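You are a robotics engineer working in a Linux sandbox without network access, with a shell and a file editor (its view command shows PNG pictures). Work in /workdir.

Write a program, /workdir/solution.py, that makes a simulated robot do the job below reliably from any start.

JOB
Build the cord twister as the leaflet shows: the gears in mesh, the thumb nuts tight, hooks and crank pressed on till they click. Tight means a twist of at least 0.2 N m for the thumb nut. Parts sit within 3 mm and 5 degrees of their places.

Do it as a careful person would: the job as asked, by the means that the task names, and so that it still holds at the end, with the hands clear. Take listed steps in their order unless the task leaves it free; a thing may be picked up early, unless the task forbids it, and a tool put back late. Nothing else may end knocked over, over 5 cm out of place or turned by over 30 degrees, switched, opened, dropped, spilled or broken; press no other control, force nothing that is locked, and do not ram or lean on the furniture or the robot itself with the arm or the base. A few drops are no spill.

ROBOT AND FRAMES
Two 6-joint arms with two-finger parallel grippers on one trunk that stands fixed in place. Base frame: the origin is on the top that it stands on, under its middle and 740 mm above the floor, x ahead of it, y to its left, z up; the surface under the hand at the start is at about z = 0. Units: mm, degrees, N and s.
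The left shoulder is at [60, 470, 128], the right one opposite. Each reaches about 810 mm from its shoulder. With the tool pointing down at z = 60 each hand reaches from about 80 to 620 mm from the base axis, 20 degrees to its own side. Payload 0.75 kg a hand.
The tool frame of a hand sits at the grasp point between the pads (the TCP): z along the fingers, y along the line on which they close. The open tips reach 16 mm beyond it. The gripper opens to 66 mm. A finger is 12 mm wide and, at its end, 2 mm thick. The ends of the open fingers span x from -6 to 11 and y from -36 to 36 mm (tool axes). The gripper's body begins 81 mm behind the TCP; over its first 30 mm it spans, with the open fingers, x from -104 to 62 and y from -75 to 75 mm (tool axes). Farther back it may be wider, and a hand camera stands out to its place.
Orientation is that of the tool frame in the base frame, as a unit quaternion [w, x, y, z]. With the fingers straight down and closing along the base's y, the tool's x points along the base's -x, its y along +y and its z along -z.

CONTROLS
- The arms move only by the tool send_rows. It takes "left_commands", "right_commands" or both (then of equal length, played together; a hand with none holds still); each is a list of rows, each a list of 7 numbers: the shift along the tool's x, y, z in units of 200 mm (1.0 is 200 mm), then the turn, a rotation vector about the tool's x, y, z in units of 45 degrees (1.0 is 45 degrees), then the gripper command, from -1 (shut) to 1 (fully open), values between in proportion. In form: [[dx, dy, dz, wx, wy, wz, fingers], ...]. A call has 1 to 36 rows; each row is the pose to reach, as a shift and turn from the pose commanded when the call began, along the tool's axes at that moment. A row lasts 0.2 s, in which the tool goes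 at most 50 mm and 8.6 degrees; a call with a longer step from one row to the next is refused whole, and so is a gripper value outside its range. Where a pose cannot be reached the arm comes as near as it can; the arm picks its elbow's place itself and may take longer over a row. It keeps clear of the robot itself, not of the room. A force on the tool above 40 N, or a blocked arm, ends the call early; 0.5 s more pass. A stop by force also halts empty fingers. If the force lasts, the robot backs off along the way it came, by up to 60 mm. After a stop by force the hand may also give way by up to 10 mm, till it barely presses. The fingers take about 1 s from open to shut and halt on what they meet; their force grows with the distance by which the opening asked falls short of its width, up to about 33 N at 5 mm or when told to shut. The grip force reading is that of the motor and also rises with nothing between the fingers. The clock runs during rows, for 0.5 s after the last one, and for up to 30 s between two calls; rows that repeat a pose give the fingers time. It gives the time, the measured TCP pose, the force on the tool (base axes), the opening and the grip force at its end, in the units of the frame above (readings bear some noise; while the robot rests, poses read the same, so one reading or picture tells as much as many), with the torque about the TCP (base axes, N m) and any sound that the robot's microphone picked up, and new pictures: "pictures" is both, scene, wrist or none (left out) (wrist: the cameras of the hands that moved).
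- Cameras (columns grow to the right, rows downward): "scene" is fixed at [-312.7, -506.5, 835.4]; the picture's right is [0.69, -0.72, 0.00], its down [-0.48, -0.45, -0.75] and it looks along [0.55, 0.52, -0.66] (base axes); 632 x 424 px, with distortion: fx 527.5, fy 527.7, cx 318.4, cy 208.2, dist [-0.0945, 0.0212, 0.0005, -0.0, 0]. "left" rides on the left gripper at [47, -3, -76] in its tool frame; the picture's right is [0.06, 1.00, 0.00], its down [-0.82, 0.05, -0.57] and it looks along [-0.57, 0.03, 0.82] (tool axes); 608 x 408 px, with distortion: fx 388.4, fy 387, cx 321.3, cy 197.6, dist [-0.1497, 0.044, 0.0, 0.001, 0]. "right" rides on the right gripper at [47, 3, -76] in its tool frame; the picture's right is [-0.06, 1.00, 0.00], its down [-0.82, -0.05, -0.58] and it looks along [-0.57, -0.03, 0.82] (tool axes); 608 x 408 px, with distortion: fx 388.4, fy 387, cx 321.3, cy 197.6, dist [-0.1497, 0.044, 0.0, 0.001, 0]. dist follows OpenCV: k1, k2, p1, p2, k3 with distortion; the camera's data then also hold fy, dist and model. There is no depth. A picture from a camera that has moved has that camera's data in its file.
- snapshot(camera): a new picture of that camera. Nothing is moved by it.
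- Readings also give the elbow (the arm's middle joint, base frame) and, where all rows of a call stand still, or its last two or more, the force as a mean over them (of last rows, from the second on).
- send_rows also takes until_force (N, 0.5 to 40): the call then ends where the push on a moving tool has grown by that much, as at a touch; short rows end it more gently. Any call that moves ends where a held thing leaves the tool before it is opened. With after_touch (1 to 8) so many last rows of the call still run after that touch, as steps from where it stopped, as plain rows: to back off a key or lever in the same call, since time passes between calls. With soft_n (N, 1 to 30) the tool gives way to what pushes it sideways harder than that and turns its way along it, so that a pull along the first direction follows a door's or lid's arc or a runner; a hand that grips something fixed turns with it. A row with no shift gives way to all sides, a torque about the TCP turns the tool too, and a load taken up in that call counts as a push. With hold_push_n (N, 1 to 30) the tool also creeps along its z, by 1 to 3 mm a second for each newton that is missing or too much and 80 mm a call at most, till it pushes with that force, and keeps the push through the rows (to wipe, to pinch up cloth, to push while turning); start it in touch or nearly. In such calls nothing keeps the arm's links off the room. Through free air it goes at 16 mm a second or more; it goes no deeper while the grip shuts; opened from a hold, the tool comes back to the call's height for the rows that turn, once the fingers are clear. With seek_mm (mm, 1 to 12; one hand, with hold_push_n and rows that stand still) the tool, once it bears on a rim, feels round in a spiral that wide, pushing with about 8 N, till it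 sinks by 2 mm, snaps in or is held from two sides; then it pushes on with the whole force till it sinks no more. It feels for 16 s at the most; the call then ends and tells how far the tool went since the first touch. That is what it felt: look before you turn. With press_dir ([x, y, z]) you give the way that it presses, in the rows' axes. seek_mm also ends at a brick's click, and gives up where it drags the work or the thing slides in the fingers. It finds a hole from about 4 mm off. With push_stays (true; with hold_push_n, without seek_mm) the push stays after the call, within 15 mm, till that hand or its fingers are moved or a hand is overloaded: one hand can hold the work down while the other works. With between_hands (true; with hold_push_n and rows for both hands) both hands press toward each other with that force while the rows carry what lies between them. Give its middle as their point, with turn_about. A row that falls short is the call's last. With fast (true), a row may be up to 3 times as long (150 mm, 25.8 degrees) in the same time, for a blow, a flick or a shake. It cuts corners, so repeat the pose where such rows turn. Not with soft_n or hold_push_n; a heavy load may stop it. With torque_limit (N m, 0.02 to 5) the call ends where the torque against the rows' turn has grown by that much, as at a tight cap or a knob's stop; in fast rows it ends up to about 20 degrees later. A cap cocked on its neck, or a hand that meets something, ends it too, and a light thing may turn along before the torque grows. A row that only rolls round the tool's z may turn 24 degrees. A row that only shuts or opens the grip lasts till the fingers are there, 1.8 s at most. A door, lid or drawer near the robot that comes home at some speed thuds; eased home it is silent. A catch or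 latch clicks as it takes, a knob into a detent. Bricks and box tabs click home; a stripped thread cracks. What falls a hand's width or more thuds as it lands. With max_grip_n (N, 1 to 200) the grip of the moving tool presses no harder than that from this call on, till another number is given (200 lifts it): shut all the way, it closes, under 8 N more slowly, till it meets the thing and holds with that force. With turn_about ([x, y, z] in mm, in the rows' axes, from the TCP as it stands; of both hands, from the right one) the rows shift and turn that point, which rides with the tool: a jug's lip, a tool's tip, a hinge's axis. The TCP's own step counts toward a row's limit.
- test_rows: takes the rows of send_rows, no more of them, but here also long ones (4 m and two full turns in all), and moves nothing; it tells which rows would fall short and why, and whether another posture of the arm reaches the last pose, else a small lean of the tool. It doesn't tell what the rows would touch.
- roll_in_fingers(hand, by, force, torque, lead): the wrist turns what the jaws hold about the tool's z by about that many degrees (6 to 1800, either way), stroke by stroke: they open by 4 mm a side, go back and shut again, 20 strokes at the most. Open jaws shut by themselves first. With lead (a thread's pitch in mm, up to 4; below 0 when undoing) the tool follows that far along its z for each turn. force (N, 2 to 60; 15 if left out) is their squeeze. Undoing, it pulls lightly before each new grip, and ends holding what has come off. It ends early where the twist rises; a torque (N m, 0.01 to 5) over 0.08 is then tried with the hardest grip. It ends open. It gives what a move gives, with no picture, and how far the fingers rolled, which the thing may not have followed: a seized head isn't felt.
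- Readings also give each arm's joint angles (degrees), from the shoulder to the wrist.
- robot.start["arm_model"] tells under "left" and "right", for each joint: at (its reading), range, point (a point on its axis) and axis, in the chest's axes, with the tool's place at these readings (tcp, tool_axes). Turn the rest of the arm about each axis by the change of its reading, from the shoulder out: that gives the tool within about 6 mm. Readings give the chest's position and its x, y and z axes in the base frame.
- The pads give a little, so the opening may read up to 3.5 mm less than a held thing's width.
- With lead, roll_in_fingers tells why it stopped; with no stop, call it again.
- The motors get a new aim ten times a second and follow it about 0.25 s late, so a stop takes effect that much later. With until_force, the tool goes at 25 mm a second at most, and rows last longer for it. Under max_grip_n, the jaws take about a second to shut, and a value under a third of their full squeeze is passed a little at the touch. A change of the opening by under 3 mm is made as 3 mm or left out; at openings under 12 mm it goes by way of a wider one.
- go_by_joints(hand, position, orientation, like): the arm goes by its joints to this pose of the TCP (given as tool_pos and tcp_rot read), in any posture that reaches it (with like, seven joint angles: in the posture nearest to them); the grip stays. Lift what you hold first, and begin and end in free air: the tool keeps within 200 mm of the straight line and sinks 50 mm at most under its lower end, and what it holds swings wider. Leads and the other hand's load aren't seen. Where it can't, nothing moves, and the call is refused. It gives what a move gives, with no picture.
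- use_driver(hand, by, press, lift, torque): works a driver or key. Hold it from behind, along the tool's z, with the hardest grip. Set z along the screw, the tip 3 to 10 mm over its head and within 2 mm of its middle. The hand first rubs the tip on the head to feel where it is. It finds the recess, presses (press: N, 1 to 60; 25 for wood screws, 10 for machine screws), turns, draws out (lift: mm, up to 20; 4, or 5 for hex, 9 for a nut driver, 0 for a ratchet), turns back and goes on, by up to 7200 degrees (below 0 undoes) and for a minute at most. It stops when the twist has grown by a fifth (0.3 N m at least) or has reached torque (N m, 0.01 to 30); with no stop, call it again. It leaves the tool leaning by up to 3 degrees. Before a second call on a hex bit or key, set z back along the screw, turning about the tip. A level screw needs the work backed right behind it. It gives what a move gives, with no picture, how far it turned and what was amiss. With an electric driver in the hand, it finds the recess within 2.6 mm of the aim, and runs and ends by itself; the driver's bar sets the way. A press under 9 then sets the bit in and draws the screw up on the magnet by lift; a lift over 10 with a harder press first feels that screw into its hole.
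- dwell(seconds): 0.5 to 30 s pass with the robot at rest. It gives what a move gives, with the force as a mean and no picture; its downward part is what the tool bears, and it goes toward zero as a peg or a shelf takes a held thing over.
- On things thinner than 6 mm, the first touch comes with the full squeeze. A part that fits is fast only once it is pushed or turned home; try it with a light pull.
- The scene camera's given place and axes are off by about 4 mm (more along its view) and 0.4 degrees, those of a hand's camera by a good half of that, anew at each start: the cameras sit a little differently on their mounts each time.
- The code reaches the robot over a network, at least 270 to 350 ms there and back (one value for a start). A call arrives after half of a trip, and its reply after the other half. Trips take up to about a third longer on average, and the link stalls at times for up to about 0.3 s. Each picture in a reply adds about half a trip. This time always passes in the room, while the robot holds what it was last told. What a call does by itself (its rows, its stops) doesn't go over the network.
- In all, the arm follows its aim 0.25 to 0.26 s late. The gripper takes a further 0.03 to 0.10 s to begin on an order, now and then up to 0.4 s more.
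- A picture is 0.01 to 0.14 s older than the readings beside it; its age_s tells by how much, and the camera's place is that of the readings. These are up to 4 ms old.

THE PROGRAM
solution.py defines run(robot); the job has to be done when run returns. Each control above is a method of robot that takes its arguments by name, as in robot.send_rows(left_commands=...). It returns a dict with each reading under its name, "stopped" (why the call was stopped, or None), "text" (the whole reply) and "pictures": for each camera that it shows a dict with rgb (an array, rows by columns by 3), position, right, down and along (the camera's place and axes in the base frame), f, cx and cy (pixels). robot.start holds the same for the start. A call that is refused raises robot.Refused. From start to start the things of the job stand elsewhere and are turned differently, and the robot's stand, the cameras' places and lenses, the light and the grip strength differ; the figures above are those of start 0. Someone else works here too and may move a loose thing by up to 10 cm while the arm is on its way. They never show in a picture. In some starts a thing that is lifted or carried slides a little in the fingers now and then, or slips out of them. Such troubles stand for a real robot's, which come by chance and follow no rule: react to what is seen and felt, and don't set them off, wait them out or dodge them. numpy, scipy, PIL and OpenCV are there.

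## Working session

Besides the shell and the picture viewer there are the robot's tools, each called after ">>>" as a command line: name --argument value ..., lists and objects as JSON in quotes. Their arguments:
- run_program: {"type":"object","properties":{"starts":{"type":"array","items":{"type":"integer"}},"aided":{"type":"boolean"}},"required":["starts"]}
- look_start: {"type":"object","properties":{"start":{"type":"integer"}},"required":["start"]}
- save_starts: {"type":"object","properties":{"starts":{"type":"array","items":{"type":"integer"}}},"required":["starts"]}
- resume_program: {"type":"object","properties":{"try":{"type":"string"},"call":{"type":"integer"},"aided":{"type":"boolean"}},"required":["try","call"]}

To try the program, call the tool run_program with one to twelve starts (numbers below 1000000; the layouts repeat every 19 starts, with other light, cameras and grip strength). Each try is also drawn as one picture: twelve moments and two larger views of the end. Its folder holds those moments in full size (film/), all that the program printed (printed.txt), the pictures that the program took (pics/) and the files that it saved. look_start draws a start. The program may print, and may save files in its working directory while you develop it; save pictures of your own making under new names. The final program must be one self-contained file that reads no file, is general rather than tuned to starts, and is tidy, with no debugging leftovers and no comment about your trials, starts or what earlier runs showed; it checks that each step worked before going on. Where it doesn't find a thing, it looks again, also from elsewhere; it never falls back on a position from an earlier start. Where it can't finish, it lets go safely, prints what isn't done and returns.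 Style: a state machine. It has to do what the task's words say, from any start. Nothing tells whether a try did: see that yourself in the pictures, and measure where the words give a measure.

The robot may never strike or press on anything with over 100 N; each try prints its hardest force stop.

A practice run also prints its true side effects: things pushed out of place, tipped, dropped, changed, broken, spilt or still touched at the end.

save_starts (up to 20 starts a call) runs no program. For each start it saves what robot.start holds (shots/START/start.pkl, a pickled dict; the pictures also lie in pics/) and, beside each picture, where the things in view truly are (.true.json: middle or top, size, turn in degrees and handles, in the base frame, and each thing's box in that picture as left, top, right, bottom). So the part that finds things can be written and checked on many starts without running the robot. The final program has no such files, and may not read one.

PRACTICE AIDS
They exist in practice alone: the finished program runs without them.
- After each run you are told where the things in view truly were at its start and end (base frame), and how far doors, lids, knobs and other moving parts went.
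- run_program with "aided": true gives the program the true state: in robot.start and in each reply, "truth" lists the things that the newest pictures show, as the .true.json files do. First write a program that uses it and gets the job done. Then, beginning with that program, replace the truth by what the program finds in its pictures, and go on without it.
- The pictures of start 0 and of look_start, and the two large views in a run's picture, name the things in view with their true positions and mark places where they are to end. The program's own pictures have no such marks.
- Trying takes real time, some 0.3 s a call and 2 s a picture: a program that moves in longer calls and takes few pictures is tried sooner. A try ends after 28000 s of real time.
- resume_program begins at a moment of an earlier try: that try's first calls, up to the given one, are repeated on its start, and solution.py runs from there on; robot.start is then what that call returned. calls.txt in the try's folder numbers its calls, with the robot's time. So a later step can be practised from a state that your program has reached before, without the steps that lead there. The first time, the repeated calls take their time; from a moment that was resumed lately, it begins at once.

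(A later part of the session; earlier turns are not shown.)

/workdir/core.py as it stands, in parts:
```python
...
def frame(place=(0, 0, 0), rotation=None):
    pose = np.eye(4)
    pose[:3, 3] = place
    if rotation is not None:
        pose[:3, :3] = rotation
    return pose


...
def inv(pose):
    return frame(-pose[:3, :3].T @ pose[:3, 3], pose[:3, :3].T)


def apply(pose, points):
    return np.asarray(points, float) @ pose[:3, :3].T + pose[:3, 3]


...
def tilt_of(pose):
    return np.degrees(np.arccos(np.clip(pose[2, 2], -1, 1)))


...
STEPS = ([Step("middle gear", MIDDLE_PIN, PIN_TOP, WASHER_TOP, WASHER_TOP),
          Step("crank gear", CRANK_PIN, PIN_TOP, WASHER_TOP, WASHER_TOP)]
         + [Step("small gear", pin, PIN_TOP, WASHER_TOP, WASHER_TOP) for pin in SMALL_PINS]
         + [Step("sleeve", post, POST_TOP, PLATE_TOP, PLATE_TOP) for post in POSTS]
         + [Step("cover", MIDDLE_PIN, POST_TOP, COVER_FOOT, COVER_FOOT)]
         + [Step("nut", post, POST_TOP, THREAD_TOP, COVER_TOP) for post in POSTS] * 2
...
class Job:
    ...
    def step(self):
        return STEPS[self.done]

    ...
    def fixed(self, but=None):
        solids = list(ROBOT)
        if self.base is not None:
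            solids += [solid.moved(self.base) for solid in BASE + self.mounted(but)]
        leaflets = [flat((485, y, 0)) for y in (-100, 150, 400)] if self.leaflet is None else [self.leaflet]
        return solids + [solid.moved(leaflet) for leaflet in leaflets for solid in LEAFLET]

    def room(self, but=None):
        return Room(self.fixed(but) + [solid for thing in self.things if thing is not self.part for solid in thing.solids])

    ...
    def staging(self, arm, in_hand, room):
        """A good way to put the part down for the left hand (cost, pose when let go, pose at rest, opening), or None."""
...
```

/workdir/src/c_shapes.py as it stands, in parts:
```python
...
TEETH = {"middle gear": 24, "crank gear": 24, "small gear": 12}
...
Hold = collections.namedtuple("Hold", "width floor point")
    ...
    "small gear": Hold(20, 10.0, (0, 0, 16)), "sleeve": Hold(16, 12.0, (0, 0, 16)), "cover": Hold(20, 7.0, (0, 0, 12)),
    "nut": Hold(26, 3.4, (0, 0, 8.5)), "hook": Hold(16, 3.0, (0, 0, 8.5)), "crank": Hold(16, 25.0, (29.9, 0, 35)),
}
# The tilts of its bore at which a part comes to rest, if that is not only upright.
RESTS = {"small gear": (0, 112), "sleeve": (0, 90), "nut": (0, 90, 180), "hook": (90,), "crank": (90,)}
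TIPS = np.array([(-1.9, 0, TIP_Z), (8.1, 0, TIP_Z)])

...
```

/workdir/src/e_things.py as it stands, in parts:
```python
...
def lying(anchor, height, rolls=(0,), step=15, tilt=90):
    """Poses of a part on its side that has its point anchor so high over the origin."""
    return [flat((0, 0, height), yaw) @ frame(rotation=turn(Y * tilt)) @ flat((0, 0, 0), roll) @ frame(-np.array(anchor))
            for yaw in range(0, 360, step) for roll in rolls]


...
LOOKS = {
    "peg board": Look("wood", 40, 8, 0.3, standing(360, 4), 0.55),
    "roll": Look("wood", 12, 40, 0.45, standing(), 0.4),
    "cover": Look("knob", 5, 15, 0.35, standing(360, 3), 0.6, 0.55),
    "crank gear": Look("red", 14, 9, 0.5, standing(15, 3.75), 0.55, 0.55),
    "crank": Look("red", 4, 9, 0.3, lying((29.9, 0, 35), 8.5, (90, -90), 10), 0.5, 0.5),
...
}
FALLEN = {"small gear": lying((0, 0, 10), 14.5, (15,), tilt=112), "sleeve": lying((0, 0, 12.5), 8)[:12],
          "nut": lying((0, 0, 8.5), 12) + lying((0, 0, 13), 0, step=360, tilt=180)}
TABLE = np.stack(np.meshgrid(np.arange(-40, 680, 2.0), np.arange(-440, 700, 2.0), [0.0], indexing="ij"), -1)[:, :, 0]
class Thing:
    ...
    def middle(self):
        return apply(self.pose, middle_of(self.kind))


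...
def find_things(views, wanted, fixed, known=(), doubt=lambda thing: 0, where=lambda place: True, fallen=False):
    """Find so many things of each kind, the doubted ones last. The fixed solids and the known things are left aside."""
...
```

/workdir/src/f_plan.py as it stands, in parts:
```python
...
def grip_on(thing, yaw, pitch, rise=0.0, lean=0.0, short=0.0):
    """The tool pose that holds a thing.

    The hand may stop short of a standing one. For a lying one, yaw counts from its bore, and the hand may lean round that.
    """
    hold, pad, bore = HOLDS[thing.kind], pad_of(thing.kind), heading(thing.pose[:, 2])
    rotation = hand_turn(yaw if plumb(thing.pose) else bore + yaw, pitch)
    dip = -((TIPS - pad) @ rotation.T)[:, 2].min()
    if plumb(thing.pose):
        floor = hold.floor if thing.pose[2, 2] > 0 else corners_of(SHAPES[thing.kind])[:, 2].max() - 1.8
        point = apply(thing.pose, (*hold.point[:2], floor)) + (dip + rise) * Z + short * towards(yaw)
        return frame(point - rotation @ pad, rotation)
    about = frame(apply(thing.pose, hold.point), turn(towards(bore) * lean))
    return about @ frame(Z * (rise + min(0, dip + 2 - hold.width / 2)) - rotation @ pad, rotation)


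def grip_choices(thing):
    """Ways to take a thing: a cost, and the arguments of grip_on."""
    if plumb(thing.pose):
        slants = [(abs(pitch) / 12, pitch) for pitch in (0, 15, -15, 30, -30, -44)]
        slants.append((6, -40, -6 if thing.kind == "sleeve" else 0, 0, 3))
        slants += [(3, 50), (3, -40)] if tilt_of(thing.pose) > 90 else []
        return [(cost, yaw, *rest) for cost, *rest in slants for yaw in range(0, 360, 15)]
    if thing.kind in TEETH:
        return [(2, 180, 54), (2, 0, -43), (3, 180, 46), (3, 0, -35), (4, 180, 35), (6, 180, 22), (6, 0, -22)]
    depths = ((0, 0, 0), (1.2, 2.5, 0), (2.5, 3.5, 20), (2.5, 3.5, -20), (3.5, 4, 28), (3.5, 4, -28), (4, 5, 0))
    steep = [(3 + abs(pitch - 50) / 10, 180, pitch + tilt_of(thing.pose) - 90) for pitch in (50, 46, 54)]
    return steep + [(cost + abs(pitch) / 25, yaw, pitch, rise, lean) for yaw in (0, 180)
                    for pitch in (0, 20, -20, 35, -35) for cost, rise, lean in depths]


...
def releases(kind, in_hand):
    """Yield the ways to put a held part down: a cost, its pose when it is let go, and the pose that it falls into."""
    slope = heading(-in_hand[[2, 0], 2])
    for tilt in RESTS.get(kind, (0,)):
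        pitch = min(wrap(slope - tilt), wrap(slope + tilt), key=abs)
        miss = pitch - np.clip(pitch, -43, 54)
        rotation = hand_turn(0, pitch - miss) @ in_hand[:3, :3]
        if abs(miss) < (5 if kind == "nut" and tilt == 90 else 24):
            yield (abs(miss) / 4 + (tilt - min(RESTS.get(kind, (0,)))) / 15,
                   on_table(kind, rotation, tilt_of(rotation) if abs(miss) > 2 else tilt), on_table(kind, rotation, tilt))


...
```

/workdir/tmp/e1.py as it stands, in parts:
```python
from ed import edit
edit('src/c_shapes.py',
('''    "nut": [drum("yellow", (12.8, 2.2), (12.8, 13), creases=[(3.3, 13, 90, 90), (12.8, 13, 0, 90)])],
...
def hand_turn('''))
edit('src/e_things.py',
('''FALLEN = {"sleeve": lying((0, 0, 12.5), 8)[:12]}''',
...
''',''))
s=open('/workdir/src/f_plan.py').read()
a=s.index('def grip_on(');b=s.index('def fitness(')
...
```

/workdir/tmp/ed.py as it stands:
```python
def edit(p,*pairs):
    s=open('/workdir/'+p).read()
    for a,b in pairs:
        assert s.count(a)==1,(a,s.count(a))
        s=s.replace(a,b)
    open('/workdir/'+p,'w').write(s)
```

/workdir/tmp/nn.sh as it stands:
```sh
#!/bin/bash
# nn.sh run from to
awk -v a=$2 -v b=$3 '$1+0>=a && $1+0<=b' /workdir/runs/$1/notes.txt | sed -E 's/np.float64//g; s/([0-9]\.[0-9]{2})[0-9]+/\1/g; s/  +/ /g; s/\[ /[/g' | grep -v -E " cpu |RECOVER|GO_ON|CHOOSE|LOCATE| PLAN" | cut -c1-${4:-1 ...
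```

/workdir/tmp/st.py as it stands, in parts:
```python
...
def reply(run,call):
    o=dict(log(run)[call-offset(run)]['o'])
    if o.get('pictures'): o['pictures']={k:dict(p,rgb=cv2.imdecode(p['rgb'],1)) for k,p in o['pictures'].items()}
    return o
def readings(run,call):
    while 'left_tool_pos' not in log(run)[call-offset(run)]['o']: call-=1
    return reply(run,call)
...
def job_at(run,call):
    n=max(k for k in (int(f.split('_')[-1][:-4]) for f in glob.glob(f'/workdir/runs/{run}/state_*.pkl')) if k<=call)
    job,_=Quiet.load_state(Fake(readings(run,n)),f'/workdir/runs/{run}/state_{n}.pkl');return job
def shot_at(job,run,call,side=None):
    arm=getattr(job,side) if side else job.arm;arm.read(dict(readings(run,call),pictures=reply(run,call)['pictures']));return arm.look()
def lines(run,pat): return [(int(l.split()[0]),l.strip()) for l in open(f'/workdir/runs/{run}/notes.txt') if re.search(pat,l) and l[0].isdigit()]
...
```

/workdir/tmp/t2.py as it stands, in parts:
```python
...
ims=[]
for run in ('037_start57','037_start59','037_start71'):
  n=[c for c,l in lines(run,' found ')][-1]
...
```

View /workdir/tmp/a.png

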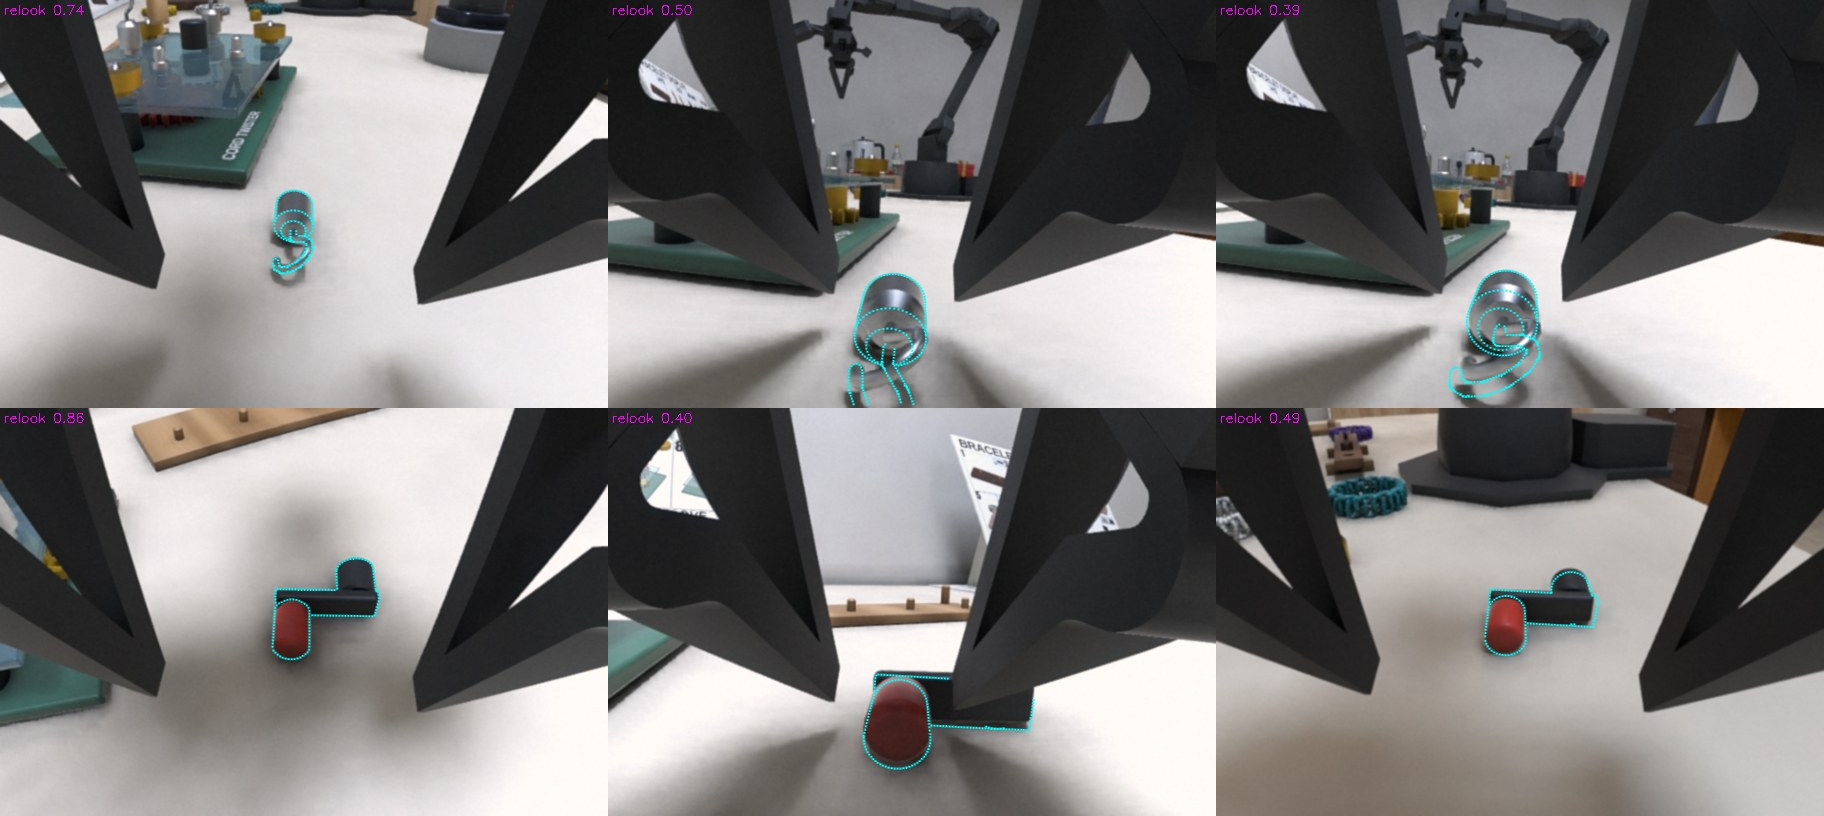

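```bash
cd /workdir; export PYTHONPATH=$PYTHONPATH:.:tmp; python3 - <<'E'
from ed import edit
edit('src/c_shapes.py',('Hold(26, 3.4,','Hold(26, 2.6,'),('RESTS = {"small gear"','RESTS = {"crank gear": (0, 131), "small gear"'),(', "hook": (90,), "crank": (90,)}',',\n         "hook": (90,), "crank": (90,)}'))
edit('src/e_things.py',('''FALLEN = {"small gear": lying((0, 0, 10), 14.5, (15,), tilt=112), "sleeve": lying((0, 0, 12.5), 8)[:12],
''','''FALLEN = {"crank gear": lying((0, 0, 8), 24, (7.5,), 10, 131), "small gear": lying((0, 0, 10), 14.5, (15,), tilt=112),
          "sleeve": lying((0, 0, 12.5), 8)[:12],
'''))
edit('src/f_plan.py',('''        return [(2, 180, 54), (2, 0, -43), (3, 180, 46), (3, 0, -35), (4, 180, 35), (6, 180, 22), (6, 0, -22)]
''','''        over = tilt_of(thing.pose) - 90
        return [(5 - pitch / 15 + abs(lean) / 10, yaw, sign * pitch, abs(lean) / 7, lean, np.clip((over + 13 - pitch) / 6, 0, 5))
                for yaw, sign in ((180, 1), (0, -1)) for pitch in (54, 43, 35, 20, 0) for lean in (0, 20, -20) if pitch > over - 25]
'''),
('''    The hand may stop short of a standing one. For a lying one, yaw counts from its bore, and the hand may lean round that.
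''','''    The hand may stop short of a standing one. For a lying one, yaw and short go by its bore, round which the hand may lean.
'''),
('about = frame(apply(thing.pose, hold.point), turn','about = frame(apply(thing.pose, hold.point + Z * short), turn'),
('''(5 if kind == "nut" and tilt == 90 else 24)''','''(36 if kind in TEETH else 5 if kind == "nut" else 20)'''))
E
python3 build.py; cat > tmp/t1.py <<'E'
from st import *
def plan(job,part):
    job.things=[t for t in job.things if t is not job.part]+[part];job.part=part;job.use=lambda arm:setattr(job,'arm',arm)
    for k in range(4):
        t0=time.time()
        try: job.plan()
        except Trouble as e: print('  ',e);return
        print('  ',part.kind,'tilt %.0f'%tilt_of(part.pose),part.middle.round(),job.arm.side,np.array(job.choice),job.direct,'%.1fs'%(time.time()-t0),end='')
        if job.direct: print();break
        way=job.staging(job.arm,inv(grip_on(part,*job.choice))@part.pose,job.room());print('  release tilt %.0f cost %.1f'%(tilt_of(way[1]),way[0]));part.pose=way[2]
for run in ('037_start57','037_start59'):
    job=job_at(run,[c for c,l in lines(run,' found ')][-1]);plan(job,job.part)
for run in ('037_start60','037_start68'):
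    a=lines(run,'SURVEY')[1][0];n=lines(run,' things ')[1][0];job=job_at(run,a);S=[]
    for c in range(a+1,n+1):
        r=reply(run,c)
        for k in (r.get('pictures') or {}):
            if 'left_tool_pos' in r: S.append(shot_at(job,run,c,k))
    wanted=collections.Counter([step.kind for step in set(STEPS)-set(job.built)]+["peg board","roll"])
    F=find_things(S,wanted,job.fixed(),fallen=True);job.things=F;job.part=None;job.built.pop(STEPS[1],None)
    print(run,[(t.kind,t.middle.round(),round(t.score,2),round(tilt_of(t.pose))) for t in F if t.kind=='crank gear' or tilt_of(t.pose)>20 and t.kind not in('hook','crank')],len(F))
    for t in [t for t in F if t.kind=='crank gear']: job.part=t;plan(job,t)
E
python3 tmp/t1.py; bash tmp/nn.sh 037_start65 50 70 100;  grep -h -A9 -E "INSERT .* nut" runs/037*/notes.txt | grep -E "down|again|wiggle|over" | awk '/over/{printf "\n"} /down|again/{printf "%.1f ", $4} /wiggle/{printf "w"}' | tr '\n' '|'
```

```text
   small gear tilt 114 [395. 309.  13.] left [0. 0. 0. 0. 5.] False 2.0s  release tilt 112 cost 29.4
   small gear tilt 112 [260. 345.  10.] left [  0. -43.   0.   0.   0.] False 2.7s  release tilt 15 cost 4.1
   small gear tilt 0 [260. 345.  21.] left [330   0] True 0.1s
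   the small gear cannot be taken
037_start60 [('crank gear', array([236., 440.,  15.]), np.float64(0.92), 133)] 17
   crank gear tilt 133 [236. 440.  15.] left [  0.   -43.     0.     0.     2.09] False 2.1s  release tilt 36 cost 9.1
   crank gear tilt 0 [235. 295.  21.] left [315   0] True 0.1s
037_start68 [('crank gear', array([350., 394.,  14.]), np.float64(0.87), 131)] 17
   crank gear tilt 131 [350. 394.  14.] left [180.    54.     0.     0.     0.05] False 2.4s  release tilt 34 cost 8.6
   crank gear tilt 0 [310. 345.  21.] left [330   0] True 0.1s
51 gripped 22.6 [0.39 0.14 -3.28 -0.07 0.22 0. ]
52 hold 0.74 n252 [-0.8 0.15 0.33 0.29 -0.31 -0.91] gap 22.6 n003
52 CARRY 0 left middle gear t=226
53 hold 0.77 n264 [0.06 -0.09 -0.51 -0.44 0.83 -0.13] gap 22.6 n004
53 base 0.92 n201 [0.66 0.22 -0.21 0.06 -0.06 -0.1 ] n005
53 INSERT 0 left middle gear t=230
56 over [0.08 0.28 0.82 -0.3 0.09 -0.05]
57 down 16.0 19.14 [0.13 0.31] 7.7
58 down 10.5 18.77 [0.38 -0.18] 16.3
59 wiggle 18.82 3.1
60 wiggle 18.82 11.1
61 wiggle 18.81 -0.9
62 wiggle 18.82 11.8
63 wiggle 18.80 5.6
64 wiggle 18.81 1.1
65 wiggle 18.94 3.5
66 wiggle 18.78 3.3
66 TROUBLE Trouble the middle gear does not go on 
67 CARRY 0 left middle gear t=257
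68 hold 0.80 n259 [0.41 -0.12 5.18 -0.3 0.7 -2.66] gap 22.4 n006
68 base 0.89 n200 [0.62 -0.04 -0.35 -0.03 -0.11 -0.01] n007
68 INSERT 0 left middle gear t=258
|51.9 45.9 |51.0 46.2 |52.0 46.5 |50.0 43.9 |51.8 46.8 |50.4 47.8 |50.2 47.2 |52.4 47.6 |53.4 47.8 |50.0 45.4 |51.8 47.0 |56.9 ww52.2 47.6 |53.3 47.7 |50.9 47.7 |56.5 wwwwww52.2 |50.9 45.8 |57.5 ww51.6 47.8 |51.9 46.3 |51.4 48.2 |56.6 w51.5 50.3 wwww|52.9 47.5 
```

```bash
cd /workdir; f=$(grep -l -E "down 44.5 50.[23]" runs/037*/notes.txt | head -1); r=$(basename $(dirname $f)); n=$(grep -E "down 44.5 50.[23]" $f | head -1 | cut -d' ' -f1); echo $r; bash tmp/nn.sh $r $((n-14)) $((n+14)) 110; bash tmp/nn.sh 037_start70 668 700 100 | cut -c1-90
```

```text
037_start75
626 relook nut 0.91 [60.25 150.04 6.18] moved [0.76 -0.71 0.41] tilt 0.1 n126
626 GRASP 10 left nut t=1992
628 relook nut 0.93 [60.23 150.06 6.36] moved [-0.02 0.02 0.17] tilt 0.1 n127
631 gripped 24.7 [0.01 -0.04 -0.41 -0.1 -0.08 -0.03]
632 hold 0.91 n107 [-0.59 0.06 -0.42 -0.15 0.3 0.21] gap 24.7 n128
632 CARRY 10 left nut t=2002
633 hold 0.91 n107 [0.05 -0. -0.02 -0.01 -0.1 0.25] gap 24.7 n129
633 base 0.89 n133 [0.13 0.28 -0.69 0.01 -0.04 -0.06] n130
633 INSERT 10 left nut t=2008
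636 over [0.2 -0.01 1.73 -0.06 -0.02 -0.17]
637 down 50.3 56.55 [2.93 -2.28] 9.3
638 wiggle 52.01 -2.4
639 again 50.3 51.54 4.2
640 down 44.5 50.34 [0.07 0.47] 14.0
641 wiggle 49.83 3.6
642 wiggle 49.50 7.5
643 wiggle 49.44 1.8
644 wiggle 49.31 5.8
645 wiggle 49.34 3.5
646 wiggle 49.15 5.9
647 wiggle 49.07 1.8
648 wiggle 48.58 8.6
651 CHECK 10 left nut t=2041
652 base 0.79 n293 [-0.27 0.34 -0.88 0.05 0.02 0.04] n131
652 built nut 1.00 n22 [0.07 -0.79 2.25 0.01 0.07 -0.36] 
652 choice left [0, 0] 40 True
653 relook nut 0.90 [517.46 519.62 6.44] moved [0.39 0.54 0.4 ] tilt 0.1 n132
653 GRASP 11 left nut t=2049
668 relook hook 0.63 [185.29 29.62 6.97] moved [0.23 0.65 -0.46] tilt 89.0 n150
668 GRASP 12 right hook t=1925
670 relook hook 0.75 [185.19 29.45 7.19] moved [-0.1 -0.17 0.22] tilt 89.2 n151
673 gripped 14.8 [-0.15 0.17 0.89 0.22 -0.02 -0.22]
674 hold 0.71 n137 [0.02 -0.07 -0.28 -1.6 0.08 0.03] gap 14.8 n152
674 PUT_DOWN 12 right hook t=1937
675 hold 0.65 n114 [0.06 0.01 -0.06 -0.45 0.04 -0.07] gap 14.8 n153
678 put [236.57 -29.15 8.13] [1.57 0.85 -1.55 -0.32 -0.16 -0.09]
681 choice left [180, (50.0)] 30 True
682 relook hook 0.70 [237.49 -30.92 6.78] moved [0.91 -1.76 -1.35] tilt 90.7 n154
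682 GRASP 12 left hook t=1964
684 relook hook 0.69 [235.43 -30.18 8.42] moved [-2.06 0.74 1.64] tilt 90.0 n155
687 gripped 14.8 [-0.08 0.66 0.53 0.1 -0.03 -0.11]
688 hold 0.76 n128 [-0.71 0.13 1.36 2.52 -0.46 -2.11] gap 14.8 n156
688 CARRY 12 left hook t=1976
690 hold 0.72 n118 [0.39 -0.13 -0.4 -0.01 0.85 0.42] gap 14.8 n157
690 base 0.94 n243 [0.4 -0.6 -0.58 -0.1 -0.15 0.14] n158
690 INSERT 12 left hook t=1988
695 over [0.35 0.48 -1.12 0.38 -1.19 0.05]
696 down 48.0 53.62 [1.63 0.37] 4.6
697 wiggle 53.85 -0.6
698 wiggle 53.81 -0.4
699 wiggle 54.28 -1.8
700 wiggle 53.95 1.1
```

```bash
cd /workdir && ls && wc -l src/*.py && cat build.py && cat dev/full.py && ls tries | tail -20
```

```text
__pycache__
build.py
core.py
dev
devlib.py
dv.py
pics
runs
shots
solution.py
src
start0
tmp
vis0.py
   132 src/a_geometry.py
   320 src/b_vision.py
   106 src/c_shapes.py
   220 src/d_arm.py
   274 src/e_things.py
   177 src/f_plan.py
   739 src/g_job.py
  1968 total
import sys,glob,re
parts=sorted(glob.glob('/workdir/src/[a-z]_*.py'))
txt='\n'.join(open(p).read().rstrip('\n')+'\n' for p in parts)
txt=re.sub(r'\n{4,}','\n\n\n',txt)
open('/workdir/core.py','w').write(txt)
if len(sys.argv)>1:
    if sys.argv[1]=='final':
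        txt=re.sub(r'\n    def note\(self, \*words\):\n        pass\n','',txt)
        txt=re.sub(r'^ *self\.note\(.*\)\n','',txt,flags=re.M)
        assert 'note' not in txt
    else: txt+='\n\n'+open('/workdir/dev/devhead.py').read()+'\n'+open(sys.argv[1]).read()
    compile(txt,'solution.py','exec')
    open('/workdir/solution.py','w').write(txt)
def _halt(job, name):
    return job.robot.log[-1]['o'].get('time', 0) > 2600 or job.troubles > 5.9


def run(robot):
    drive(robot, stop=_halt)ls: cannot access 'tries': No such file or directory
```

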